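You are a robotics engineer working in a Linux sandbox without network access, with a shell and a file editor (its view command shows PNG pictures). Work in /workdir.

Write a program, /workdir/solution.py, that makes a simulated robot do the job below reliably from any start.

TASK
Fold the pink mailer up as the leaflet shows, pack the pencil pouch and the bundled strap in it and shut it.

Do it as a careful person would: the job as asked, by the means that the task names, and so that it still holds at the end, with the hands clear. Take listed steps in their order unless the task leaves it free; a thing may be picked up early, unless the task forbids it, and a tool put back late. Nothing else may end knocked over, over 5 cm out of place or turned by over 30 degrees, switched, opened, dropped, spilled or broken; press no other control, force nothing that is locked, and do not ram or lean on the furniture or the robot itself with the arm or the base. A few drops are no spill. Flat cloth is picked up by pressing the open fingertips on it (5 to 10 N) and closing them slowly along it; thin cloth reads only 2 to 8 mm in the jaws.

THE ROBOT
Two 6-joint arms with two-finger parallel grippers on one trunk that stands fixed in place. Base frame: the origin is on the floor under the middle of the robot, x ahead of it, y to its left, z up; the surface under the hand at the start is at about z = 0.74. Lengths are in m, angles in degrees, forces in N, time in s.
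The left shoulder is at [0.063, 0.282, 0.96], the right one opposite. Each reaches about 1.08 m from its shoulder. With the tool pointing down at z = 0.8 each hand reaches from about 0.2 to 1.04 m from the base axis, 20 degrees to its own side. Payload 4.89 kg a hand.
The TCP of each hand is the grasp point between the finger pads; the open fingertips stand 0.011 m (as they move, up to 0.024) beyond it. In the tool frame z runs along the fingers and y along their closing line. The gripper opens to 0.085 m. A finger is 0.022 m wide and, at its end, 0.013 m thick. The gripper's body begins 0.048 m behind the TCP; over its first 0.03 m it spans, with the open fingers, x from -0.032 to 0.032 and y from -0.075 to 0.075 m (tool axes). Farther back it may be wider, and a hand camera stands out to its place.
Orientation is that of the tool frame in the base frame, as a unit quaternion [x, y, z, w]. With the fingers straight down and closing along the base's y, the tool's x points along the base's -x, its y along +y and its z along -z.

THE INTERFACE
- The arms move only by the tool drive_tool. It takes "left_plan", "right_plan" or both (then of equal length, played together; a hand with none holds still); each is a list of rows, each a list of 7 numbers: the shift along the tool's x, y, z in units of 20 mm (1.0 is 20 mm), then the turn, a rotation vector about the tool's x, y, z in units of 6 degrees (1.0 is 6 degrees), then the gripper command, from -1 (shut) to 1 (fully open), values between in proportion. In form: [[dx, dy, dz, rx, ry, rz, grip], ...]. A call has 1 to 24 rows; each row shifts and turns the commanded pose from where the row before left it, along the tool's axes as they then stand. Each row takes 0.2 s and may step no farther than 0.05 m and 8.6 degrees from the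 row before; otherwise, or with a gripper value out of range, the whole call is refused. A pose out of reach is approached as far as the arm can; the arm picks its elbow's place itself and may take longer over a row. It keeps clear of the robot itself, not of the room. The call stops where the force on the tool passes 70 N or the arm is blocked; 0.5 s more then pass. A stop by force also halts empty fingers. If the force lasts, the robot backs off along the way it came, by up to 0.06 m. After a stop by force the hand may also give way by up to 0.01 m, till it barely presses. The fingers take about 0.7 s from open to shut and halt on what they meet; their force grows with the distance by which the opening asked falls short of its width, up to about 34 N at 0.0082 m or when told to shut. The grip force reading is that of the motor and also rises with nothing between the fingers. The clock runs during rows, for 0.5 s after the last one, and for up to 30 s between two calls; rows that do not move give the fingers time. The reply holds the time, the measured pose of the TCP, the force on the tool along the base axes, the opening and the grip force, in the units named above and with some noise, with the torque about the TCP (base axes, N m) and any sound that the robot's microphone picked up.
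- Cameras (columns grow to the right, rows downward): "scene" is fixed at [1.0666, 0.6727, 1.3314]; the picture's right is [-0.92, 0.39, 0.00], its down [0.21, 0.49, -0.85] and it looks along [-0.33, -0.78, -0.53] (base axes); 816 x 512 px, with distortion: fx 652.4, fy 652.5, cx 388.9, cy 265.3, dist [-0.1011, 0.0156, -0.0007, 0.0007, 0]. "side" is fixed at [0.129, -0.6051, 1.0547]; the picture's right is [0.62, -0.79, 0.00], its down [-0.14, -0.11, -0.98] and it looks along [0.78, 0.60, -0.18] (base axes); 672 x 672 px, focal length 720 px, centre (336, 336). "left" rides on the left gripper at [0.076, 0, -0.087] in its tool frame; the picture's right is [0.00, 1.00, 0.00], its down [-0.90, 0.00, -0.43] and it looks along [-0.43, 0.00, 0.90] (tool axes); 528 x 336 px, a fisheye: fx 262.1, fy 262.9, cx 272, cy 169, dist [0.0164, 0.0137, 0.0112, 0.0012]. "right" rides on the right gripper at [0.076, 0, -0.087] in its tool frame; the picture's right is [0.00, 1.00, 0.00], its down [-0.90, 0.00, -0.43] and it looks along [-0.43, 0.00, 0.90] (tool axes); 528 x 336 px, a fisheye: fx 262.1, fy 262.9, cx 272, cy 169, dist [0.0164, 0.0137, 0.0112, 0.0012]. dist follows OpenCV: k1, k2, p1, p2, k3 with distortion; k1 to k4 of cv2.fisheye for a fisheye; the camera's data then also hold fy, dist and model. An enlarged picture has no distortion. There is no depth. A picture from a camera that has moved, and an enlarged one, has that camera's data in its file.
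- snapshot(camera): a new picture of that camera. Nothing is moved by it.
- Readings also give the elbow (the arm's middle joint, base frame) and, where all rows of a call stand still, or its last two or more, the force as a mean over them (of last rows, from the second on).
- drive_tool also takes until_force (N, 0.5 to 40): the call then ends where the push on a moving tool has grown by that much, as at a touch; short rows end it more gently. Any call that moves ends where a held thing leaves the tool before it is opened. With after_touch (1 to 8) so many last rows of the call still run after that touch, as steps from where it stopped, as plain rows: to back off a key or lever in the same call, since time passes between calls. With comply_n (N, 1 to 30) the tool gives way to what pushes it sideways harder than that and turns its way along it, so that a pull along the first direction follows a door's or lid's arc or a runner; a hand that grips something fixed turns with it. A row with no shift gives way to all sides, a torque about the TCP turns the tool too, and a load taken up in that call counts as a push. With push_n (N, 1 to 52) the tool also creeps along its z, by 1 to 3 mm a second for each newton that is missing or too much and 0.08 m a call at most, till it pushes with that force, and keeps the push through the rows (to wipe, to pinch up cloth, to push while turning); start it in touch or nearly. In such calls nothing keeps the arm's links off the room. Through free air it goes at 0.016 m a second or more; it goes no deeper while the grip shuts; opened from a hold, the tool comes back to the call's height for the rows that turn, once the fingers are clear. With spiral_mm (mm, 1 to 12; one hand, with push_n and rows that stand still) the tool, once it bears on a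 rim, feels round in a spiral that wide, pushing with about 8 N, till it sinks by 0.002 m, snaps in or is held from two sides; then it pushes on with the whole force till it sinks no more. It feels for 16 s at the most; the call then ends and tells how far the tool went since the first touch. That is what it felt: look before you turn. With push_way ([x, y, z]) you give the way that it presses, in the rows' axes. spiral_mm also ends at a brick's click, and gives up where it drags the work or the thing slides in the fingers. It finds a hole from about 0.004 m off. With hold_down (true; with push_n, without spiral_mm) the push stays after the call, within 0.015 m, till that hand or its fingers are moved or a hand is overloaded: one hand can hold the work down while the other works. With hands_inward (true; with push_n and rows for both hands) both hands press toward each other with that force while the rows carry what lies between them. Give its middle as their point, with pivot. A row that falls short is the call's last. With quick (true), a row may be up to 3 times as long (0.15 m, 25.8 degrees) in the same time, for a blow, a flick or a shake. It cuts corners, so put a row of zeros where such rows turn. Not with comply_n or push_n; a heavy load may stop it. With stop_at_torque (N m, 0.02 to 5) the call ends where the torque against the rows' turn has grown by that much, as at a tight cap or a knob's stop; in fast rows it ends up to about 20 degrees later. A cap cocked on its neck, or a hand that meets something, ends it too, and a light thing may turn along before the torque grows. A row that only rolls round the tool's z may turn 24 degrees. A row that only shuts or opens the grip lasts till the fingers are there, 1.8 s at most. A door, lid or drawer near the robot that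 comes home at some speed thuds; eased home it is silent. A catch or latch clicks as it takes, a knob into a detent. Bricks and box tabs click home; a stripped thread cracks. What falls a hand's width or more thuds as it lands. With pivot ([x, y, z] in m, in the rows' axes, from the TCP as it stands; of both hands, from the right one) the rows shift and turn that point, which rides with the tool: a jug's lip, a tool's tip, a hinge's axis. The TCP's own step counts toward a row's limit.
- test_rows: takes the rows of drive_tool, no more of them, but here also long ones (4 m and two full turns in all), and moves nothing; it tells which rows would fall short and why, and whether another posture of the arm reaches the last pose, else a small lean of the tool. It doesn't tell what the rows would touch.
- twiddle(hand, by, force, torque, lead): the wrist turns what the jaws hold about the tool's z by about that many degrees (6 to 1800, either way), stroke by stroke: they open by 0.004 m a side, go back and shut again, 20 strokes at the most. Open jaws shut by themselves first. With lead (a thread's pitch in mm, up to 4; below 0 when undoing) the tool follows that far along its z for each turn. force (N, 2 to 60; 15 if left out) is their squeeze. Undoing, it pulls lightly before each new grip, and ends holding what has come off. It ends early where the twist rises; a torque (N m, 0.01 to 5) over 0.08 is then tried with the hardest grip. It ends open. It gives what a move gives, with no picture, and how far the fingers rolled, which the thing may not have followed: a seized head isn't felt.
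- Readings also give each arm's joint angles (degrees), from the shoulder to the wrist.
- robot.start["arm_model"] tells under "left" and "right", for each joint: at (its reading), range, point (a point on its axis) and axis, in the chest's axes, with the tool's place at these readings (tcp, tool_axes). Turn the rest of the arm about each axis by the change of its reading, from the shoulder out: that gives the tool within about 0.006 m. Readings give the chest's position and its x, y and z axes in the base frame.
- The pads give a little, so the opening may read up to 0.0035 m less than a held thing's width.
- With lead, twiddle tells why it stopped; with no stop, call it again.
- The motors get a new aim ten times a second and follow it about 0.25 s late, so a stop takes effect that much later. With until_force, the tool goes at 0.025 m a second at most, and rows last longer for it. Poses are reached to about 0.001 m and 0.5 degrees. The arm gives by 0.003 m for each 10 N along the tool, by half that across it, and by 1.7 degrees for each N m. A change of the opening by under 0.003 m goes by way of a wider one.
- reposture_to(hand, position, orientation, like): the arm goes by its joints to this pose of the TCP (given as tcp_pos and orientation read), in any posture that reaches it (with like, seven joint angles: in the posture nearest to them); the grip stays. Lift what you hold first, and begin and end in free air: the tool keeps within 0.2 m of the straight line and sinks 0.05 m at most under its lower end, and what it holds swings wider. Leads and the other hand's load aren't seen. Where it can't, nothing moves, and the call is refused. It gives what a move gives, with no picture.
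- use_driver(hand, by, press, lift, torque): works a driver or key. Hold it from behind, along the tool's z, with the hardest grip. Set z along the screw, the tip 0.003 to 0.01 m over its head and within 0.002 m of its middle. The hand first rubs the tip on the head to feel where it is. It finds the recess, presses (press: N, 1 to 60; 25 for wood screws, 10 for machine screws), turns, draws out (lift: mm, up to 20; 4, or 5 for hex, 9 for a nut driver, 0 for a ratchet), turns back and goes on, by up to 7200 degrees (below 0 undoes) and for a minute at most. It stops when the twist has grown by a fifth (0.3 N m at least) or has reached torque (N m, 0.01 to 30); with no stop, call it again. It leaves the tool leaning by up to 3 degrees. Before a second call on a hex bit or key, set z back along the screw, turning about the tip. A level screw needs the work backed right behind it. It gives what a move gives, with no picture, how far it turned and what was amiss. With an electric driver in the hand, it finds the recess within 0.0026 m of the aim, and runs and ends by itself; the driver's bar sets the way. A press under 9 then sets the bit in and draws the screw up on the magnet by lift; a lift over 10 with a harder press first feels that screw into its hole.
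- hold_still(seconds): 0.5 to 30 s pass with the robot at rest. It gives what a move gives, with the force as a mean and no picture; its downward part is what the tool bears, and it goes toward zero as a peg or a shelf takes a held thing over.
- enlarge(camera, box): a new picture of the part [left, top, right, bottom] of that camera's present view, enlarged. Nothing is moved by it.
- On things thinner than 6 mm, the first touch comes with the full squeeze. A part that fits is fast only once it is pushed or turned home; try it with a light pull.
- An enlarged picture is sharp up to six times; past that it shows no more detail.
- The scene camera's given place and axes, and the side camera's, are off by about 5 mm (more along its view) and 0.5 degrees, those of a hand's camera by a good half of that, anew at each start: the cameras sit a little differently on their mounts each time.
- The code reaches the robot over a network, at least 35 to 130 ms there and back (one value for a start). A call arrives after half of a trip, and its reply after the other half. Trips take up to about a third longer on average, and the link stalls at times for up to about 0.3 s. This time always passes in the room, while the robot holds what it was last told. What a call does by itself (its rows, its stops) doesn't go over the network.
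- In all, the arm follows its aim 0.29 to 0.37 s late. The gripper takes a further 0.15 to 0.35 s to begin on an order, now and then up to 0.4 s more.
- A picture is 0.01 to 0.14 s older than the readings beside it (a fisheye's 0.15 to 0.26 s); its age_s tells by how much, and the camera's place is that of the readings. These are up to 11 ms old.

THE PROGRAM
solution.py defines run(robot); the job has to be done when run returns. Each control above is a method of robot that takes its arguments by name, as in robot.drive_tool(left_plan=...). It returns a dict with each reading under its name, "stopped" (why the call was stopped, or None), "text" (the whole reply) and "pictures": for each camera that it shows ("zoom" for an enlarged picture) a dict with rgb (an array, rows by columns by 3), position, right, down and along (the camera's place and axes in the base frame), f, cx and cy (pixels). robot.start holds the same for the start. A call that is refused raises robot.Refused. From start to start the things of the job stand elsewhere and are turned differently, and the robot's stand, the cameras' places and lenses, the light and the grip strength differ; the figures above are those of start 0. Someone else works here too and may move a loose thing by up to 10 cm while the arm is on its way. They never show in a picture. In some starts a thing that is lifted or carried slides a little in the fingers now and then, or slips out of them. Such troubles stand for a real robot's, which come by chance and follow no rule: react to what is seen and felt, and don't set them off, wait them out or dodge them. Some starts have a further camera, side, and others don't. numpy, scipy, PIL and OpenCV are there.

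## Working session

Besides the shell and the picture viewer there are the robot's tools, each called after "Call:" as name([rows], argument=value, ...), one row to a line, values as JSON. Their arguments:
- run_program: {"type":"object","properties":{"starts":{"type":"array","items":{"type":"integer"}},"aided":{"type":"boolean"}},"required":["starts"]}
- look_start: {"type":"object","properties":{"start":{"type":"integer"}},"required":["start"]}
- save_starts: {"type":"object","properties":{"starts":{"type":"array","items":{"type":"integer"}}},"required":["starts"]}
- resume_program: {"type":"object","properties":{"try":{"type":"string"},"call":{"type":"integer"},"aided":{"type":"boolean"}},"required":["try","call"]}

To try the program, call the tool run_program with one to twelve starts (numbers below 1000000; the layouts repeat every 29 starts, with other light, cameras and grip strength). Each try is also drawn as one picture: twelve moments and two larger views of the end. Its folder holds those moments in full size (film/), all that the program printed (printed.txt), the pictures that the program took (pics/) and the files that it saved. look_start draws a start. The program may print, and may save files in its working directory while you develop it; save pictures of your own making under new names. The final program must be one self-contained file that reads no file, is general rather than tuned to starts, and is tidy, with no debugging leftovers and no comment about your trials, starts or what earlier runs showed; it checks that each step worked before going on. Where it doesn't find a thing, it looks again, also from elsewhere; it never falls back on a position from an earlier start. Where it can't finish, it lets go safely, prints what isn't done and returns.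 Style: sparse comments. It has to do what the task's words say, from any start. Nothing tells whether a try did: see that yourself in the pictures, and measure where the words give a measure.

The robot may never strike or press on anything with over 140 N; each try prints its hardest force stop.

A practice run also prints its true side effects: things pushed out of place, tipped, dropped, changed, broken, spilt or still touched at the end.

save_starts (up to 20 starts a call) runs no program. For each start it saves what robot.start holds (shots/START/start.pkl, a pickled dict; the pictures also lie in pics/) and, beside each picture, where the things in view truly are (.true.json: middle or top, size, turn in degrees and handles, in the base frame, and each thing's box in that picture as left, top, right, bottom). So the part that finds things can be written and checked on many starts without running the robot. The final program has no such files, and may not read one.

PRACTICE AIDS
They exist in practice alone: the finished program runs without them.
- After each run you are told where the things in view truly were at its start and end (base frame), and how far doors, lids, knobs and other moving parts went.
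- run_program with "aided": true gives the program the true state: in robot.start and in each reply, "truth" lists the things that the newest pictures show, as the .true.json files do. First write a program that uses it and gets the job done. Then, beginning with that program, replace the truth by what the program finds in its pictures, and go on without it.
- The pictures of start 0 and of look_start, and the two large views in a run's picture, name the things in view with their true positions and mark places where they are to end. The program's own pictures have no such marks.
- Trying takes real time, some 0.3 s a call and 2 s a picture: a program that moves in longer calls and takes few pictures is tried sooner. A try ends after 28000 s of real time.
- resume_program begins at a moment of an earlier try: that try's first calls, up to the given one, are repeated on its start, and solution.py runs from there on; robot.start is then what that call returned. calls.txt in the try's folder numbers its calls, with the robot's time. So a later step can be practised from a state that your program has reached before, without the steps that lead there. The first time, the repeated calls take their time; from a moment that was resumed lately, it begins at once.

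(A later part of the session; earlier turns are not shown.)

```bash
cd /workdir; sed -n 1,330p src/5_job.py
```

```text
class Job(Hands):
    def __init__(self, robot):
        super().__init__(robot)
        self.items = [Item('pencil pouch', (125, 50, 18), GREY, STRIPE, (125, 12)),
                      Item('bundled strap', (110, 36, 16), BLUE, TAN, (42, 36))]
        self.bench = self.place = self.carrier = self.closer = None

    def steps(self):
        """Each step with the creases that are in doubt if it fails."""
        pouch, strap = self.items
        return [('finding the things', self.survey, []),
                ('raising the front wall', self.raise_front, ['front']),
                ('drawing the blank near', self.carry, ['front']),
                ('raising the back wall', self.raise_back, ['back', 'front', 'lid']),
                ('folding the right ears', self.right_ears, ['back', 'front']),
                ('folding the left ears', lambda: self.fold_ears('left'), ['back', 'front']),
                ('folding the right wall', self.first_side, ['back', 'front', 'right', *ears('right'), *ears('left')]),
                ('folding the left wall', self.second_side, ['left', *ears('left')]),
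                ('packing the pouch', lambda: self.pack(pouch, CARD), ['lid']),
                ('packing the strap', lambda: self.pack(strap, CARD + pouch.height), ['lid']),
                ('folding the tuck flap and one wing', self.first_flaps, ['lid', 'tuck']),
                ('folding the other wing', self.second_wing, ['lid', 'tuck']),
                ('shutting the lid', self.shut, ['lid', 'tuck'])]

    def overview(self, x, apart):
        self.travel({hand: self.mailer.frame.into(Pose.of_tip(vec(x, -k * apart, BENCH + 360), tool(-90 * k)))
                     for hand, k in SIDE.items()}, 360)
        return self.look(*SIDE)

    def survey(self):
        """Finds the blank, the bench and the items, and learns from the blank how the cameras sit on the hands."""
        for x, apart in (720, 230), (640, 300), (780, 180):
            pictures = self.overview(x, apart)
            mailer, share = fit(locate(self.mailer, pictures, (680, 0, -80), (230, 330, 100)), pictures, {})
            if share > .3:
                break
        else:
            raise Trouble('the blank is not to be seen')
        x, y, _ = mailer.frame.o
        self.travel({hand: self.mailer.frame.into(Pose.of_tip(vec(x - 50, y / 2 - k * 170, BENCH + 300), tool(180, 0, 10)))
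                     for hand, k in SIDE.items()}, 300)
        pictures += self.look(*SIDE)
        self.mailer, share = fit(mailer, pictures, {}, list(self.mount.values()))
        self.bench = find_bench(pictures, self.mailer)
        if share < .6 or self.bench is None:
            raise Trouble('the blank is not seen clearly')
        for item in self.items:
            item.frame = item.find(pictures[:2], self.bench.out(vec(300, 260, 0)), 380)
            if item.frame is None:
                self.sight(item)

    def front_wall(self, angle, out, aside):
        return self.mailer.folded({'front': angle}).point('front', out, aside)

    def worker(self):
        """The hand that lifts the front wall, and where the other holds the base down."""
        for hand in ('right', 'left') if self.mailer.frame.yaw > -95 else ('left', 'right'):
            k = SIDE[hand]
            pin = Pose.of_paddle(vec(-10 * k, 40, CARD), tool(90 + 45 * k, 90 + 45 * k, 33), -UP)
            if self.reaches(OTHER[hand], pin.raised(120), pin) and self.reaches(hand, self.upright_pinch(hand)):
                return hand, pin
        raise Trouble('the blank is out of reach')

    @staticmethod
    def upright_pinch(hand):
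        return Pose.of_tip(vec(35 * SIDE[hand], -54, 32), tool(OUTWARD[hand]))

    def raise_front(self):
        """The inner face of an open finger presses on the wall's edge, lifts it by friction and sweeps it over."""
        hand, pin = self.worker()
        aside, R = 35 * SIDE[hand], tool(OUTWARD[hand], 270, 4)

        def finger(point, gap=FULL):
            return Pose.of_finger(point, R, gap, -BACK)

        def sweep(angle):
            if angle > 90:
                return finger(self.front_wall(angle, 45, aside), 30)
            return finger(self.front_wall(angle, 58.8, aside) - 14 * UP, np.interp(angle, (55, 90), (60, 30)))

        self.travel({hand: finger(vec(aside, -179, 0))}, 170)
        self.pin(OTHER[hand], pin, 30, 170)
        self.watch([hand], 'front')
        if np.linalg.norm(self.stands(OTHER[hand]).p - pin.p) > 15:
            raise Trouble('the blank has moved')
        for _ in range(6):
            angle = self.mailer.angle['front']
            edge = self.front_wall(angle, 58.8, aside)
            start = finger(edge - vec(0, 6, min(edge[2] + 1.5, 14)))
            self.go(hand, start.shifted(vec(0, -angle / 2, 8)))
            if angle > 38:
                break
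            newtons, by = (12, 25) if angle < 3 else (10, 40)
            self.go(hand, start, start.shifted(5 * BACK), step=3)
            self.push(hand, newtons, BACK)
            arc = [self.front_wall(angle + a, 58.8, 0) - self.front_wall(angle, 58.8, 0) for a in range(5, by + 1, 5)]
            self.push(hand, newtons, BACK, *map(self.at(hand).shifted, arc), step=3)
            self.expect({'front': angle + by})
            self.watch(SIDE, 'front')
            self.rebase(hand)
            if self.mailer.angle['front'] > 38:
                break
            self.go(hand, self.at(hand).shifted(vec(0, -14, -8)))
            self.expect({'front': max(0, self.mailer.angle['front'] * .6 - 6)})
        self.require('front', 38)
        self.go(hand, sweep(60), step=2)
        self.go(hand, *map(sweep, (70, 80, 90, 100, 110, 120, 130, 137, 143, 130, 115, 100, 90)), step=8)
        self.go(hand, self.upright_pinch(hand).jaws(60))
        self.lift(OTHER[hand], 30)
        self.expect({'front': 72})
        self.inspect([OTHER[hand]], 'front')
        self.require('front', 55)
        self.carrier = hand

    def work_place(self):
        """Near the front edge of the bench, clear of the items and as squarely before the robot as can be."""
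        def merit(frame):
            room, far = rim.query(frame.into(spots))[0].min(), self.bench.into(frame.o)[0] - 290
            return min(room, 45) + 2 * min(room, 30) - .2 * abs(frame.o[1]) - max(0, far)

        spots = np.vstack([item.footprint() for item in self.items])
        rim, yaw = spatial.KDTree(self.mailer.rim()[0]), np.clip(self.bench.yaw, -106, -74)
        depth = 80 + 75 * abs(np.sin(np.radians(yaw - self.bench.yaw)))
        return max((Frame(*self.bench.out(vec(x, depth, 0))[:2], yaw) for x in range(220, 341, 10)), key=merit)

    def grasp_front(self, hand):
        pinch = self.upright_pinch(hand)
        if np.linalg.norm(self.stands(hand).tip() - pinch.tip()) > 15:
            self.approach(hand, pinch.jaws(60), 60, 150)
        self.go(hand, pinch.jaws(30))
        self.pinch(hand, pinch, CARD)
        self.expect({'front': 90})

    def draw(self, hand, goal, tilt):
        """Takes the mailer by its front wall and draws it to the goal, tilted so far."""
        self.grasp_front(hand)
        grasp = self.at(hand)
        tilted = grasp.turned(vec(0, 270, 0), ACROSS, -tilt)
        self.go(hand, tilted, step=10, swing=4)
        self.mailer = Mailer(goal, self.mailer.angle)
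        self.stand_by(OTHER[hand], height=200)
        self.go(hand, tilted, step=15, swing=3)
        self.go(hand, grasp, step=10)
        self.inspect([OTHER[hand]], 'front')
        self.require_place(goal, 30)
        self.place = goal

    def carry(self):
        self.draw(self.carrier, self.work_place(), 14)

    def get_under_lid(self, hand):
        """The other hand tips the blank by its front wall, so that the shut fingers can slip under the lid."""
        holder, k = OTHER[hand], -SIDE[hand]
        if not self.holds_card(holder):
            self.grasp_front(holder)
        grasp, under = self.at(holder), Pose.of_tip(vec(-60 * k, 238, 12), from_side(hand, 52))
        self.go(holder, grasp.turned(vec(215 * k, 50, 0), vec(-145, 215 * k, 0), 16), step=10, swing=4)
        self.feel(holder, CARD)
        beside = under.shifted(-42 * k * ACROSS)
        self.travel({hand: beside}, 170, beside, under)
        self.go(holder, grasp, step=10, swing=4)
        self.release(holder, 60, 60)
        self.expect({'front': 70, 'back': 6, 'lid': 4})

    def raise_back(self):
        """One hand holds the blank down, the other swings the lid over with the back wall and presses the crease."""
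        holder, hand = self.carrier, OTHER[self.carrier]
        k = SIDE[holder]

        def swing(angle):
            bent = self.mailer.folded({'back': angle, 'lid': 0})
            point = bent.point('back', 187, -60 * k, -10) - 14 * UP * np.cos(np.radians(min(angle, 90)))
            return Pose.of_tip(point, from_side(hand, 52))

        def press(angle, out=50, aside=-20):
            bent = self.mailer.folded({'back': angle})
            return Pose.of_paddle(bent.point('back', out, aside * k), tool(OUTWARD[holder], 90, 20), -BACK)

        if self.mailer.angle['back'] < 20:
            self.get_under_lid(hand)
            self.pin(holder, Pose.of_paddle(vec(45 * k, -20, CARD), tool(270, OUTWARD[holder], 20), -UP), 25, 100)
            self.watch(SIDE)
            self.go(hand, *map(swing, (15, 25, 35, 45, 55, 65, 75, 85, 75, 65, 55, 45, 40)), step=25)
            self.lift(holder, 90)
            self.expect({'back': 41, 'lid': 2})
        else:
            beside = swing(min(45, self.mailer.angle['back'] - 12)).shifted(-100 * k * ACROSS)
            self.travel({hand: beside}, 170, beside, beside.shifted(100 * k * ACROSS))
        self.pin(holder, Pose.of_paddle(vec(143 * k, -12, CARD), tool(OUTWARD[holder], OUTWARD[holder], 27), -UP), 25, 100)
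        self.watch(SIDE, 'back')
        self.require('back', 20)
        self.go(hand, *map(swing, range(45, 136, 10)), step=25)
        self.go(hand, press(133, 180, -50), press(133), step=15)
        self.go(hand, *map(press, (150, 158, 166, 174, 180)), step=4, slack=35)
        self.go(hand, press(140), *(Pose.of_tip(vec(x * k, y, z), tool(OUTWARD[holder], 90, lean))
                                    for x, y, z, lean in ((-20, 65, 50, 12), (-20, 150, 60, 0), (-170, 140, 130, 0))))
        self.lift(holder, 100)
        self.expect({'front': 70, 'back': 80, 'left back ear': -12, 'right back ear': -12})
        self.inspect(SIDE, 'back', 'front', 'lid')
        self.require('back', 68)

    def hold_front(self, hand):
        if self.holds_card(hand):
            return
        pinch = Pose.of_tip(vec(30 * SIDE[hand], -54, 32), from_side(hand, 30)).turned(vec(0, -54, CARD / 2), ACROSS, 3)
        self.approach(hand, pinch.jaws(60), 50, 130)
        self.pinch(hand, pinch, CARD)
        self.expect({'front': 87})
        self.inspect([OTHER[hand]], 'back')

    def fold_ears(self, hand):
        k, R = SIDE[hand], from_side(hand, 50)
        self.hold_front(OTHER[hand])
        held = self.mailer.frame
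        for wall, j, out, aside in ('back', 1, 31, vec(-5 * k, 48, 0)), ('front', -1, 27, vec(0, -28, 0)):
            ear = '%s %s ear' % (hand, wall)

            def sweep(angle):
                return self.mailer.pushing(ear, angle, out, 77 * j, R)

            clear = sweep(95).shifted(45 * k * ACROSS)
            self.approach(hand, sweep(0).shifted(aside), 70, 120)
            self.go(hand, *map(sweep, (*range(0, 136, 15), 148)), step=10)
            stuck = self.resisted(hand, 9)
            self.go(hand, sweep(120), sweep(95), clear, clear.back(50))
            if stuck:
                raise Trouble('the %s sticks' % ear)
            self.expect({ear: 75})
        self.inspect([hand], 'back', *ears(hand))
        self.require_place(held, 8)
        for ear in ears(hand):
            self.require(ear, 55)

    def ears_stand_out(self, hand):
        return self.mailer.angle[hand + ' outer'] < 30 and min(self.mailer.angle[ear] for ear in ears(hand)) < 68

    def right_ears(self):
        self.fold_ears('right')
        self.release('left', 60, 60)
        self.expect({'front': 80})
        self.inspect(SIDE, 'front', 'back')

    def nudge_back(self, hand):
        """A push on the lid's wing brings the back wall upright again."""
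        def push(angle):
            return self.mailer.folded({'back': angle}).pushing(hand + ' wing', 0, 38, 165.6, from_side(hand, 60))

        behind = push(self.mailer.angle['back'] - 9)
        self.approach(hand, behind, 60, 150)
        self.go(hand, push(80), push(91), push(80), push(74), step=5)
        self.go(hand, push(74).back(60))
        self.expect({'back': 83})
        self.inspect([hand], 'back')

    def clasp_ears(self, hand):
        """Takes both ears of one side by their tips and presses them down, which holds both walls upright."""
        k, holder, back = SIDE[hand], OTHER[hand], min(84, self.mailer.angle['back'])
        self.go(holder, self.at(holder).turned(vec(0, -54, CARD / 2), ACROSS, 86 - back), swing=2)
        pinch = Pose.of_tip(vec(87.5 * k, 6.5, 20), from_front(25))
        self.approach(hand, pinch.shifted(7 * k * ACROSS).jaws(50), 70, 120)
        self.go(hand, pinch, step=2)
        self.pinch(hand, pinch, CARD)
        self.release(holder, 50, 60)
        for _ in range(3):
            self.sink(hand, (88 - back) / 1.1)
            self.expect({'front': 87, 'back': 87, **dict.fromkeys(ears(hand), 90)})
            self.inspect([holder], 'back')
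            back = self.mailer.angle['back']
            if back > 85:
                break
        self.require('back', 78)

    @staticmethod
    def inner_finger(hand, x, z, lean, gap):
        return Pose.of_finger(vec(SIDE[hand] * x, -2, z), tool(270, OUTWARD[hand], lean), gap, -SIDE[hand] * ACROSS)

    def raise_side(self, hand, pivot, tip):
        """The other hand tips the mailer; the shut fingers get under the side flap and lay it over the ears."""
        k, holder = SIDE[hand], OTHER[hand]

        def paddle(x, z, slope, lean, spin):
            normal = vec(-k * np.sin(np.radians(slope)), 0, np.cos(np.radians(slope)))
            R = tool(OUTWARD[holder] + k * spin, OUTWARD[hand], lean)
            return Pose.of_paddle(vec(k * x, -2, z) - normal * CARD / 2, R, normal)

        def rising(angle, lean, spin=0):
            out = np.interp(angle, (45, 92), (68, 90))
            return paddle(90.7 + out * np.cos(np.radians(angle)), 1.5 + out * np.sin(np.radians(angle)), angle, lean, spin)

        def laying(angle, lean):
            return paddle(90.7 - 44 * np.sin(np.radians(angle)), 60.6 + 44 * np.cos(np.radians(angle)), 90 + angle, lean, 90)

        grasp, beside = self.at(holder), rising(19, 35).shifted(66 * k * ACROSS)
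        self.go(holder, grasp.turned(-k * pivot * ACROSS, BACK, -k * tip), step=5)
        self.travel({hand: beside}, 90, beside, rising(19, 55))
        self.both({holder: [grasp], hand: [rising(28, 55)]}, step=6)
        self.go(hand, rising(36, 55), rising(45, 55), step=4)
        self.expect(dict(zip(creases(hand), (45, 8, 6))))
        self.confirm(hand)
        self.go(hand, rising(55, 52), rising(65, 46, 20), rising(75, 40, 45), rising(85, 34, 70), rising(92, 30, 90), step=12)
        self.go(hand, laying(20, 28), laying(40, 20), laying(56, 12), laying(70, 4), step=8)
        self.go(hand, *(self.inner_finger(hand, 56, 76, 4, gap) for gap in range(0, 67, 6)))
        self.go(hand, *(self.inner_finger(hand, *at) for at in ((55, 74, 12, 66), (54, 72, 22, 66), (53, 68, 22, 56))), step=6)

    def confirm(self, hand):
        """Checks that the side flap has come up and that the mailer has not slipped while it was tipped."""
        held = self.mailer
        self.watch([hand], hand, 'back')
        self.require('back', 78)
        self.require(hand + ' outer', 30)
        self.require_place(held.frame, 10)
        self.mailer = held

    def gather_side(self, hand):
        """The open jaws take up a side flap that stands half folded."""
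        first, *path = (self.inner_finger(hand, *at, 48) for at in ((135, 85, 38), (110, 78, 38), (86, 69, 38), (71, 78, 38),
                                                                    (51, 75, 30)))
        self.approach(hand, first.shifted(25 * SIDE[hand] * ACROSS), 30, 150)
        self.go(hand, first, *path, step=6)

    def roll_side(self, hand, pivot, tip):
        """The jaws close on the wall from both sides and, with the palm on its top, bring the tabs into their slots."""
        def astride(x, z, gap, lean=42, y=26):
            return Pose.of_tip(vec(SIDE[hand] * x, y, z), from_front(lean), gap)

        if self.mailer.angle[hand + ' outer'] < 35:
            self.raise_side(hand, pivot, tip)
        else:
```

```bash
cd /workdir; sed -n 330,666p src/5_job.py
```

```text
        else:
            self.gather_side(hand)
        self.go(hand, self.inner_finger(hand, 51, 62, 20, 47), step=6)
        self.go(hand, *(self.inner_finger(hand, *at) for at in (
            (48, 49, 12, 47), (49, 38, 5, 45), (51, 26, 0, 43), (54, 15, 0, 39), (63, 15, 0, 30), (70, 16, 0, 23),
            (76, 18, 0, 17))), step=10)
        if self.gap(hand) > 30:
            raise Trouble('the %s wall does not roll in' % hand)
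        self.expect({**dict(zip(creases(hand), LATCHED)), **dict.fromkeys(ears(hand), 90)})
        self.go(hand, astride(85, 24, 17, 20, 10), astride(86, 26, 17))
        self.heard = ''
        for z in 11, 7, 3, 7, 16, 7:
            self.go(hand, astride(86, z, 17), step=4)
            self.go(hand, astride(87.5, z, 6))
            self.go(hand, astride(87.5, z, 13))
            if 'click' in self.heard:
                break
        self.push(hand, 32 if 'click' in self.heard else 45, -UP, *[self.at(hand)] * 8)
        self.rebase(hand)
        self.go(hand, astride(87.5, 24, 13))
        self.grip(hand, 40)
        self.lift(hand, 80)

    def check_side(self, hand):
        self.inspect(SIDE, hand, 'back', 'lid')
        self.require(hand + ' outer', 80)
        self.expect(dict(zip(creases(hand), LATCHED)))

    def first_side(self):
        if self.ears_stand_out('right'):
            self.right_ears()
        if self.ears_stand_out('left'):
            self.fold_ears('left')
        self.hold_front('right')
        self.nudge_back('left')
        self.clasp_ears('left')
        self.roll_side('right', 215, 8)
        self.release('left', 50, 60)
        self.expect({'left front ear': 73, 'left back ear': 71})
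        self.check_side('right')

    def second_side(self):
        if self.ears_stand_out('left'):
            self.fold_ears('left')
        self.hold_front('right')
        self.roll_side('left', 92, 12)
        self.release('right', 50, 60)
        self.check_side('left')

    def sight(self, item):
        """Finds the item on the bench, looking from several places if need be."""
        for x, apart in (720, 230), (800, 180), (620, 300):
            item.frame = item.find(self.overview(x, apart), self.bench.out(vec(320, 260, 0)), 420)
            if item.frame:
                return self.stand_by(*SIDE)
        raise Trouble('the %s is not to be seen' % item.name)

    def passage(self, item, hand, azimuth, lean):
        """The grasp across the item with the camera that way, and the way round the lid to the front of the mailer."""
        k, middle = SIDE[hand], self.mailer.frame.into(item.frame.o)
        middle[2] = 4 + 11 * np.sin(np.radians(lean))
        grasp, R = Pose.of_tip(middle, tool(azimuth, azimuth, lean), item.width), tool(OUTWARD[hand], OUTWARD[hand], lean)
        behind, beside = (Pose.of_tip(vec(200 * k, y, 45), R, item.width) for y in (np.clip(middle[1], -25, 215), -25))
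        frame = self.mailer.frame
        turning = [frame.into(pose) for pose in self.across(hand, frame.out(grasp.raised(45)), frame.out(behind))]
        return [grasp, grasp.raised(45), *turning, beside, beside.raised(95)]

    def plan(self, item):
        """The hand, camera azimuth and lean with which the item can be taken, or None."""
        frame = self.mailer.frame
        hand = 'left' if frame.into(item.frame.o)[0] < 0 else 'right'
        ends = sorted((item.frame.yaw + by for by in (0, 180)), key=lambda end: heading(end) @ self.bench.R[:, 1])
        for lean in 0, 12, 22:
            for end in ends[:1 if lean else 2]:
                try:
                    path = self.passage(item, hand, end - frame.yaw, lean)
                except Trouble:
                    continue
                if self.reaches(hand, path[0].back(90), *path) and self.clearance(path[0].back(90), *path) > 8:
                    return hand, end - frame.yaw, lean
        return None

    def draw_near(self, item):
        """The shut fingers press on the item and slide it toward a free spot beside the lid."""
        middle = self.mailer.frame.into(item.frame.o) * (1, 1, 0)
        hand = 'left' if middle[0] < 0 else 'right'
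        way = vec(205 * SIDE[hand], 170, 0) - middle
        way *= min(1, 110 / np.linalg.norm(way))
        azimuth = 270 + 25 * SIDE[hand]
        press = Pose.of_paddle(middle + item.height * UP, tool(azimuth, azimuth, 28), -UP)
        if self.clearance(press.raised(120), press, press.shifted(way)) < 5:
            press = Pose.of_tip(middle + item.height * UP, tool(OUTWARD[hand]))
        self.fetch(hand, press.raised(100))
        if self.spot(item, hand):
            self.pin(hand, press, 8, 100)
            self.push(hand, 8, -UP, self.at(hand).shifted(way), step=6)
            self.lift(hand, 100)
            self.spot(item, hand)

    def fetch(self, hand, pose):
        """Goes to a pose behind the mailer, round the lid."""
        if self.stands(hand).tip()[1] < 100 < pose.tip()[1]:
            self.travel({hand: Pose.of_tip(vec(240 * SIDE[hand], 150, 130), tool(OUTWARD[hand]))}, 130)
        self.travel({hand: pose}, pose.tip()[2])

    def spot(self, item, hand):
        """Looks at the item from close by. Tells whether it is still where it was."""
        before, item.frame = item.frame, item.find(self.look(hand), item.frame.o, 130)
        if item.frame is None:
            self.sight(item)
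            return False
        return np.linalg.norm((item.frame.o - before.o)[:2]) < 8 and abs(item.frame.R[:, 0] @ before.R[:, 1]) < .12

    def pick(self, item):
        """Brings the item beside the mailer. Returns the hand, its lean and how far the item has slid in it."""
        for _ in range(10):
            if np.all(np.abs(self.mailer.frame.into(item.frame.o)[:2]) < (95, 60)):
                raise Trouble('the %s lies across the mailer' % item.name)
            plan = self.plan(item)
            if plan is None:
                self.draw_near(item)
                continue
            hand, azimuth, lean = plan
            self.fetch(hand, self.passage(item, *plan)[0].jaws(FULL).back(90))
            if self.spot(item, hand):
                break
        else:
            raise Trouble('the %s cannot be taken' % item.name)
        azimuth += (item.frame.yaw - self.mailer.frame.yaw - azimuth + 90) % 180 - 90
        grasp, *path = self.passage(item, hand, azimuth, lean)
        around = grasp.jaws(item.width + 24)
        self.go(hand, around.back(60), around.back(28))
        if self.go(hand, around, step=5, until_force=8):
            raise Trouble('a finger has met the %s' % item.name)
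        self.pinch(hand, grasp.jaws(item.width - 12), item.width)
        self.go(hand, *(pose.jaws(item.width - 12) for pose in path), step=20, swing=6)
        self.feel(hand, item.width)
        x, y, z = self.pose(hand).tip()
        held = Frame(x, y, self.mailer.frame.yaw + OUTWARD[hand], z - grasp.tip()[2])
        return hand, lean, item.slid(*self.look(hand), held)

    def packed(self, item, floor, hand):
        """Looks into the mailer. Tells whether the item lies there."""
        over = Pose.of_tip(vec(0, -30, 115), turn(ACROSS, 8) @ tool(OUTWARD[hand]), FULL)
        self.go(hand, over)
        pictures = self.look(hand)
        self.go(hand, over.shifted(200 * SIDE[hand] * ACROSS))
        self.inspect(SIDE)
        return item.find(pictures, self.mailer.frame.o, 50, BENCH + floor, PINK) is not None

    def pack(self, item, floor):
        if item.frame is None:
            hand = self.nearer_hand()
            self.travel({hand: Pose.of_tip(vec(200 * SIDE[hand], -30, 115), tool(OUTWARD[hand]), FULL)}, 115)
            if self.packed(item, floor, hand):
                return
            self.sight(item)
        try:
            hand, lean, slid = self.pick(item)
        finally:
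            item.frame = None
        angle = np.radians(lean)
        low = 70 - 43 * np.cos(angle) + 13 * np.sin(angle)
        x, y = -SIDE[hand] * slid, min(0, self.mailer.point('lid', 35, 0, CARD / 2)[1] - 66)
        R = turn(ACROSS, 8) @ tool(OUTWARD[hand], OUTWARD[hand], lean)
        over, near, inside = (Pose.of_tip(vec(x, *at), R, item.width).jaws(item.width - 12)
                              for at in ((y - 8, 95), (y, low + 12), (y, low)))
        self.go(hand, over, step=20)
        self.feel(hand, item.width)
        self.go(hand, near, step=12)
        self.go(hand, inside, step=3, until_force=4)
        self.grip(hand, item.width + 7)
        self.go(hand, self.at(hand).shifted(vec(0, -10, 70)))
        if not self.packed(item, floor, hand):
            raise Trouble('the %s is not in the mailer' % item.name)

    def slope(self):
        """How far the lid has come from flat open."""
        return self.mailer.angle['back'] + self.mailer.angle['lid']

    def lid(self, slope=None):
        """The mailer with its lid at that slope, and the turn from an upright lid to that."""
        slope = self.slope() if slope is None else slope
        return self.mailer.folded({'lid': slope - self.mailer.angle['back']}), turn(ACROSS, slope - 90)

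    def fold_tuck(self, hand):
        k, (mailer, tilt) = SIDE[hand], self.lid()

        def sweep(angle):
            return mailer.pushing('tuck', angle, 42, 10 * k, tilt @ from_side(hand, 20))

        behind = sweep(0).shifted(20 * tilt @ BACK)
        self.travel({hand: behind}, 250, behind)
        self.go(hand, *map(sweep, (*range(0, 106, 15), 117)), step=10)
        self.go(hand, sweep(100), sweep(80), sweep(62), sweep(62).back(50))
        self.expect({'tuck': 60})

    def fold_wing(self, hand):
        k, (mailer, tilt) = SIDE[hand], self.lid()

        def sweep(angle):
            R = tilt @ turn(UP, -k * np.interp(angle, (90, 150), (0, 30))) @ from_side(hand, 60)
            return mailer.pushing(hand + ' wing', angle, 38, 165.6, R)

        self.approach(hand, sweep(0).shifted(20 * tilt @ BACK), 60, 200)
        self.go(hand, *map(sweep, (*range(0, 151, 15), 160, 170, 174)), step=10)
        self.go(hand, sweep(140), sweep(120), sweep(100), sweep(80), sweep(80).back(60))
        self.expect({hand + ' wing': 90})

    def first_flaps(self):
        holder = self.closer = self.closer or self.nearer_hand()
        hand, (mailer, tilt) = OTHER[holder], self.lid()
        pinch = Pose.of_tip(mailer.point('lid', 65, 60 * SIDE[holder], 0), tilt @ from_side(holder, 60))
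        self.approach(holder, pinch.jaws(60), 110, 150)
        self.pinch(holder, pinch, CARD)
        self.inspect([hand])
        self.fold_tuck(hand)
        self.fold_wing(hand)
        self.release(holder, 60, 110)
        self.inspect(SIDE, 'back', 'tuck', hand + ' wing')
        self.require('tuck', 45)
        self.require(hand + ' wing', 75)

    def nearer_hand(self):
        return 'left' if self.mailer.frame.o[1] > -45 else 'right'

    def second_wing(self):
        hand, holder = self.closer, OTHER[self.closer]
        pinch = Pose.of_tip(vec(87.4 * SIDE[holder], -8, 43), from_front(42))
        self.approach(holder, pinch.jaws(28), 70, 120)
        self.pinch(holder, pinch, 10)
        self.go(holder, pinch.turned(pinch.tip() * (1, 1, 0), BACK, 1.5 * SIDE[holder]))
        self.stand_by(hand)
        self.fold_wing(hand)
        self.go(holder, pinch)
        self.release(holder, 28, 90)
        self.inspect(SIDE, hand + ' wing', 'lid', 'back')
        self.require(hand + ' wing', 75)

    def reopen(self, hand, to):
        """The shut fingers get under the tuck flap from the side and swing the lid back."""
        def under(slope):
            return Pose.of_tip(self.lid(slope)[0].point('lid', 108, 62 * SIDE[hand], 0), from_side(hand, 72))

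        slopes = np.linspace(min(self.slope() + 34, 172), to, 10)
        self.approach(hand, under(slopes[0]), 80, 100)
        self.go(hand, *map(under, (*slopes, 105, 125)), under(125).back(80), step=10)
        self.expect({'lid': 12})
        self.inspect([hand], 'lid', 'tuck')

    def tuck_in(self, hand):
        """The jaws take the ridge of lid and tuck flap between them and steer the flap in behind the front wall."""
        holder, aside, gap = OTHER[hand], 22 * SIDE[hand], 32

        def on_lid(slope, out, lean):
            return Pose.of_finger(self.lid(slope)[0].point('lid', out, aside), tool(OUTWARD[hand], 270, lean), gap, BACK)

        def astride(slope, tuck):
            mailer, lean = self.lid(slope)[0].folded({'tuck': tuck}), np.interp(slope, (92, 158), (0, 26))
            lid, flap = ([mailer.point(name, out, aside) for out in (0, 1)] for name in ('lid', 'tuck'))
            span = flap[0] - lid[0] + gap * turn(ACROSS, lean) @ BACK
            return on_lid(slope, np.linalg.solve(np.c_[lid[1] - lid[0], flap[0] - flap[1]][1:], span[1:])[0], lean)

        def steer(*stations, step=8):
            self.go(hand, *(astride(*at) for at in stations), step=step)
            if self.gap(hand) > gap + 6 or self.resisted(hand, 12):
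                raise Trouble('a flap catches on a wall')

        outward = tool(OUTWARD[holder], OUTWARD[holder], 25)
        self.pin(holder, Pose.of_tip(vec(86 * SIDE[holder], 0, 64), outward, x=-11), 20, 120)
        for to in 84, 76, 68:
            if self.slope() > 104:
                self.reopen(hand, to)
        catch = astride(self.slope(), 108)
        self.approach(hand, catch.back(45).shifted(5 * BACK), 30, 240)
        self.go(hand, catch.back(8).shifted(3 * BACK), catch, step=5)
        steer((100, 110), (110, 111), (122, 112))
        steer((132, 113), (142, 113))
        steer((150, 113), (158, 108), (163, 100), step=5)
        self.go(hand, on_lid(168, 76, 5), on_lid(178, 76, -10), on_lid(183, 76, -10), step=5, swing=5)
        self.lift(hand, 90)
        self.lift(holder, 80)
        self.expect({'back': 89, 'lid': 90, 'tuck': 90, 'left wing': 90, 'right wing': 90})
        self.stand_by(holder)

    def shut(self):
        """At last the fingers press on the lid and draw it forward, which sets the tuck flap hard against the front wall."""
        hand = self.closer
        if self.slope() < 162:
            self.tuck_in(hand)
        self.pin(hand, Pose.of_tip(vec(0, -22, 59), tool(OUTWARD[hand])), 12, 110)
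        self.push(hand, 14, -UP, self.at(hand).shifted(-8 * BACK), step=2)
        self.rebase(hand)
        self.go(hand, self.at(hand).shifted(14 * UP), step=3)
        self.lift(hand, 70)
        pictures = self.inspect(SIDE, 'lid')
        self.expect({'lid': lid_fold(self.mailer, pictures)})
        self.require('lid', 178 - self.mailer.angle['back'])

    def recover(self, unsure):
        """Finds the mailer anew, from above if need be, and draws it back to its place if it has been shifted."""
        self.stand_by(*SIDE, height=250)
        try:
            self.inspect(SIDE, *unsure)
        except Trouble:
            self.mailer = locate(self.mailer, self.overview(680, 230), (640, 0, -80), (230, 330, 100))
            self.inspect(SIDE, *unsure)
        if self.place and not self.closer and self.mailer.frame.apart(self.place) > 40:
            hand = self.nearer_hand()
            self.draw(hand, self.place, 0)
            self.release(hand, 60, 60)
            self.inspect(SIDE, 'front', *unsure)

    def attempt(self, step, unsure):
        for tried in range(TRIES):
            try:
                if tried and self.bench:
                    self.recover(unsure)
                return step()
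            except Trouble as trouble:
                if tried == TRIES - 1:
                    raise
                print('Trying again, as %s.' % trouble)
                self.let_go()


def run(robot):
    job = Job(robot)
    steps = job.steps()
    for done, (_, step, unsure) in enumerate(steps):
        try:
            job.attempt(step, unsure)
        except (Trouble, robot.Refused) as trouble:
            job.let_go()
            print('Stopped, as %s. Not done: %s.' % (trouble, ', '.join(name for name, *_ in steps[done:])))
            return
    print('The mailer is folded, packed and shut.')
```

```bash
cd /workdir; cat dev/casts.py; echo -----; cat dev/replay.py; echo -----; cat dev/itemchk.py; echo -----; cat dev/cmpfind.py; echo ----; cat dev/lk.py; echo ----; cat dev/allk.py; echo ---; cat dev/build.py; ls runs | tail -60
```

```text
import sys; sys.path.insert(0,'/workdir/dev')
from replay import *
import pickle
np.set_printoptions(precision=2,suppress=True)
d=pickle.load(open('tmp/sv_081_start485474.pkl','rb')); O={}; exec(open('/workdir/tmp/final_v3.py').read(),O)
it=O['Job'](Bot(0)).items[0]; D=load(d['files'][0]); t=d['true'][0]
print('v3 score',O['search']([O['Picture'](D,d['mount']['left'])],*it.pattern(30,15,O['MAT']),vec(*t),(6,6,3),(3,3,3),BENCH)[1],
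      'v4',search([Picture(D,d['mount']['left'])],Job(Bot(0)).items[0].rating(30,15,MAT,BENCH),vec(*t),(6,6,3),(3,3,3))[1])
def est(rgb):
    logs=np.log(cv2.GaussianBlur(rgb.astype(np.float32),(0,0),2)+5).reshape(-1,3)
    logs=logs[logs.max(1)>np.percentile(logs.max(1),85)-1]
    c=logs[:,::2]-logs[:,1:2]; g=-c.sum(1)
    return np.median(c[np.abs(g-np.percentile(g,88))<.08],0)
rows=[]
for run in sorted(glob.glob('runs/07[2-9]_*')+glob.glob('runs/08*')):
    n=int(run.split('start')[1])
    try: T=truth(n%29); T['pink mailer']
    except Exception: continue
    m=Mailer(true_frame(T['pink mailer'])); P,_,out=m.rim()
    for x in [f for f in sorted(glob.glob(run+'/pics/*.png')) if '/000_' not in f][:2]:
        D=load(x); p=Picture(D,np.zeros(6)); rgb=D['rgb'].astype(np.float32)+5; C=np.log(rgb[...,::2]/rgb[...,1:2])
        def med(pts):
            px=p.project(m.frame.out(pts)); k=p.read(p.lit,px); return np.median(p.read(C,px)[k],0)
        ins=np.linalg.norm((P+20*out)[:,None]-P,axis=2).min(1)>17
        rows.append((n,*med((P+20*out)[ins]),*med((P-15*out)[ins]),*est(D['rgb'])))
R=np.array(rows); print(len(R),'cols mat r,b | card r,b | estimate r,b')
for q in 0,5,50,95,100: print(q,np.percentile(R[:,1:],q,0))
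e=R[:,5:]-R[:,1:3]; print('est-mat mean',e.mean(0),'sd',e.std(0),'max',np.abs(e-e.mean(0)).max(0)); print('card sd raw',R[:,3:5].std(0),'balanced',(R[:,3:5]-R[:,5:]).std(0))
for i in np.argsort(-np.abs(R[:,1:3]-np.median(R[:,1:3],0)).max(1))[:6]: print(int(R[i,0]),R[i,1:])
-----
# replay.py RUN : repeats the survey on the run's saved pictures
import sys,glob,json; sys.path.insert(0,'/workdir/dev')
from mock import *
from PIL import Image
def load(f):
    d=json.load(open(f[:-4]+'.json')); d['rgb']=np.array(Image.open(f).convert('RGB')); return d
def surveyed(run):
    n=int(run.split('start')[1]); b=Bot(n%29); b.obst={}; j=Job(b)
    fs=[f for f in sorted(glob.glob(run+'/pics/*.png')) if '/000_' not in f]
    j.look=lambda *hs:[Picture(load(fs.pop(0)),j.mount[h]) for h in hs]
    j.survey(); return j,truth(n%29),fs
if __name__=='__main__':
  np.set_printoptions(precision=1)
  for run in sorted(sum((glob.glob('/workdir/runs/%s*'%a) for a in sys.argv[1:]),[])):
    j,T,_=surveyed(run); B=bench_of(T)
    print(run,'mailer',j.mailer.frame.o[:2],'bench',j.bench.o[:2],'%.0f'%j.bench.yaw,'true',B.o[:2])
    for it in j.items: print('  ',it.name,it.frame and (it.frame.o[:2],it.frame.yaw),'true',B.into(true_frame(T[it.name]).o)[:2])
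    j.expect({'front':72}); p=j.work_place(); print('   place',p.o[:2],p.yaw,j.bench.into(p.o)[:2])
-----
import sys; sys.path.insert(0,'/workdir/dev')
from replay import *
import pickle,os
def data(run):
    f='/workdir/tmp/sv_%s.pkl'%run.split('/')[-1]
    if os.path.exists(f): return pickle.load(open(f,'rb'))
    j,T,fs=surveyed(run)
    al=[f for f in sorted(glob.glob(run+'/pics/*.png')) if '/000_' not in f]
    d=dict(files=al[:4],mount={h:j.mount[h].copy() for h in SIDE},bench=(j.bench.o[0],j.bench.o[1],j.bench.yaw),found=[it.frame and (*it.frame.o[:2],it.frame.yaw) for it in j.items],
      true=[(*true_frame(T[it.name]).o[:2],true_frame(T[it.name]).yaw) for it in j.items],used=len(al)-len(fs))
    pickle.dump(d,open(f,'wb')); return d
if __name__=='__main__':
  for run in sorted(sum((glob.glob('/workdir/runs/%s*'%a) for a in sys.argv[1:]),[])):
    try: d=data(run)
    except Exception as e: print(run,'ERR',repr(e)); continue
    print(run.split('/')[-1],d['used'],[None if f is None else round(float(np.hypot(f[0]-t[0],f[1]-t[1]))) for f,t in zip(d['found'],d['true'])],flush=True)
-----
# old (tmp/final_v3.py) against new item finding on every saved picture that shows an item at its start place
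import sys; sys.path.insert(0,'/workdir/dev')
from replay import *
import pickle
O={}; exec(open('/workdir/tmp/final_v3.py').read(),O)
np.set_printoptions(precision=2)
N=0; rows=[]
for f in sorted(glob.glob('/workdir/tmp/sv_*.pkl'))[int(sys.argv[1])::2]:
    d=pickle.load(open(f,'rb')); run=d['files'][0].split('/pics')[0]
    new=Job(Bot(0)).items; old=O['Job'](Bot(0)).items
    for x in sorted(glob.glob(run+'/pics/*_[lr]*.png'))[6:]:
        J=json.load(open(x[:-4]+'.json')); pos=1000*vec(*J['position']); al=vec(*J['along'])
        for a,b,t in zip(new,old,d['true']):
            v=vec(*t[:2],BENCH)-pos
            if np.linalg.norm(v)>300 or unit(v)@al<.85: continue
            m=d['mount']['left' if 'left' in x else 'right']; D=load(x); pn,po=Picture(D,m),O['Picture'](D,m)
            if O['search']([po],*b.pattern(30,15,O['MAT']),vec(*t),(6,6,3),(3,3,3),BENCH)[1]<.62: continue
            fo,fn=b.find([po],vec(*t[:2],0),130),a.find([pn],vec(*t[:2],0),130)
            so=O['search']([po],*b.pattern(30,15,O['MAT']),vec(*t),(6,6,3),(3,3,3),BENCH)[1]; sn=search([pn],a.rating(30,15,MAT,BENCH),vec(*t),(6,6,3),(3,3,3))[1]
            e=[99 if q is None else np.hypot(*(q.o[:2]-t[:2])) for q in (fo,fn)]; rows.append([so,sn,*e])
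            if sn<so-.06 or e[1]>e[0]+1.5: print(x.split('/runs/')[1],a.name,np.array(rows[-1]),flush=True)
rows=np.array(rows); print(len(rows),'old,new score, old,new err: min',rows.min(0),'mean',rows.mean(0),'max',rows.max(0))
----
# lk.py RUN idx.. : refit saved looks, overlay -> tmp/m.png
import sys,glob,time; sys.path.insert(0,'/workdir/dev')
from shots import *
from PIL import Image
exec(''.join(open(f).read() for f in sorted(glob.glob('/workdir/src/*.py'))))
np.set_printoptions(precision=1,suppress=True,linewidth=200)
def looks(run): return pickle.load(open(sorted(glob.glob('/workdir/runs/%s*'%run))[-1]+'/looks.pkl','rb'))
def pics(l): return [Picture(d,np.array(l['state']['mount'][h])) for h,d in zip(l['hands'],l['data'])]
def prior(l): return Mailer(Frame(*l['state']['frame']),l['state']['angle'])
def sheet(tiles,cols,k=1):
    tiles=tiles+[tiles[0]*0]*(-len(tiles)%cols); im=np.vstack([np.hstack(tiles[i:i+cols]) for i in range(0,len(tiles),cols)])
    Image.fromarray(cv2.resize(im,None,fx=k,fy=k,interpolation=cv2.INTER_AREA)).save('/workdir/tmp/m.png')
if __name__=='__main__':
    L=looks(sys.argv[1]); tiles=[]
    for i in map(int,sys.argv[2:]):
        l=L[i]; P=pics(l); h=Hands.__new__(Hands); h.mailer=prior(l); t=time.time()
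        ok=h.recognise(P,l['unsure']) if 'unsure' in l else None
        print(i,l['where'],ok,'%.1fs'%(time.time()-t),{k:round(v) for k,v in h.mailer.angle.items() if v})
        tiles+=[overlay(p,h.mailer) for p in P]
    n=len(tiles); sheet(tiles,1 if n==1 else 2 if n<5 else 3,1 if n==1 else .7 if n<5 else .48)
----
# allk.py RUN.. : refit all saved looks, print share and errors against truth
import sys; sys.path.insert(0,'/workdir/dev')
from lk import *
import lk
TN = {'front': 'front wall', 'back': 'back wall', 'lid': 'lid', 'tuck': 'tuck flap'}
for h in SIDE: TN.update({h + ' front ear': h + ' front ear', h + ' back ear': h + ' back ear', h + ' wing': h + ' lid wing', h + ' outer': h + ' outer wall', h + ' top': h + ' wall top', h + ' inner': h + ' inner wall'})
_f=lk.fit; Q=[]
def f(*a):
    m,q=_f(*a); Q.append(round(float(q),2)); return m,q
lk.fit=f
def one(a):
    r,i=a; l=looks(r)[i]
    if 'unsure' not in l: return
    h=Hands.__new__(Hands); h.mailer=prior(l); Q.clear(); t=time.time(); ok=h.recognise(pics(l),l['unsure']); T=l['truth']; out=''
    if 'pink mailer' in T:
        m=T['pink mailer']; a=m['yaw']
        if 'left outer wall' in T and 'right outer wall' in T:
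            d=np.array(T['right outer wall']['pivot'])-T['left outer wall']['pivot']; a=np.degrees(np.arctan2(d[1],d[0]))
        e=h.mailer.frame.into(np.array(m['centre'])*1000); out='%.1f %.1f y%.1f'%(e[0],e[1],a-h.mailer.frame.yaw)
    for n,tn in TN.items():
        if tn in T and abs(T[tn]['now']-h.mailer.angle[n])>3 and (h.mailer.angle[n] or T[tn]['now']>5): out+=' %s=%.0f(%.0f)'%(''.join(w[0] for w in n.split()),T[tn]['now'],h.mailer.angle[n])
    return '%s L%d %s %s %s %s'%(r[4:],i,l['where'][-16:],'' if ok else 'FAIL',Q[-2:],out)
if __name__=='__main__':
    from multiprocessing import Pool
    jobs=[(r,i) for r in sys.argv[1:] for i in range(len(looks(r)))]
    for o in Pool(4).map(one,jobs):
        if o: print(o)
---
# build.py [final] | [from RUN STEP] [look IDX CALL] [exp FILE] [last N] [retries N]
import sys,glob,pickle
a=sys.argv[1:]; src=''.join(open(f).read() for f in sorted(glob.glob('/workdir/src/*.py')))
opt=lambda k,d:int(a[a.index(k)+1]) if k in a else d
if 'final' not in a:
    st,first=None,0
    if 'from' in a:
        i=a.index('from'); d=sorted(glob.glob('/workdir/runs/%s*'%a[i+1]))[-1]; first=int(a[i+2]); st=pickle.load(open(d+'/states.pkl','rb'))[first]
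        if 'look' in a:
            i=a.index('look'); st.update(pickle.load(open(d+'/looks.pkl','rb'))[int(a[i+1])]['state'],n=int(a[i+2]))
        print('resume',d,'call',st['n'])
    src+='\nSTATE=%r\nFIRST=%d;LAST=%d;RETRIES=%d\n'%(st,first,opt('last',99),opt('retries',0))+open('/workdir/dev/wrap.py').read()
    if 'exp' in a: src+=open('/workdir/'+a[a.index('exp')+1]).read()
open('/workdir/solution.py','w').write(src)
071_start67
072_start45
072_start59
072_start68
072_start72
073_start20
073_start21
073_start22
073_start23
075_start22
075_start23
075_start42
075_start51
076_start24
076_start25
076_start26
076_start27
076_start28
077_start107
077_start112
077_start53
077_start71
077_start87
077_start94
078_start109
078_start117
078_start126
078_start147
079_start130
079_start132
079_start137
079_start150
079_start153
079_start164
079_start170
079_start177
080_start245634
080_start30468
080_start343599
080_start506589
080_start594819
080_start622500
080_start659007
080_start705989
080_start707780
080_start758533
080_start801464
080_start802558
081_start178371
081_start183357
081_start432256
081_start432771
081_start445410
081_start485474
081_start534842
081_start561071
081_start745269
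081_start815444
081_start817159
081_start825595
```

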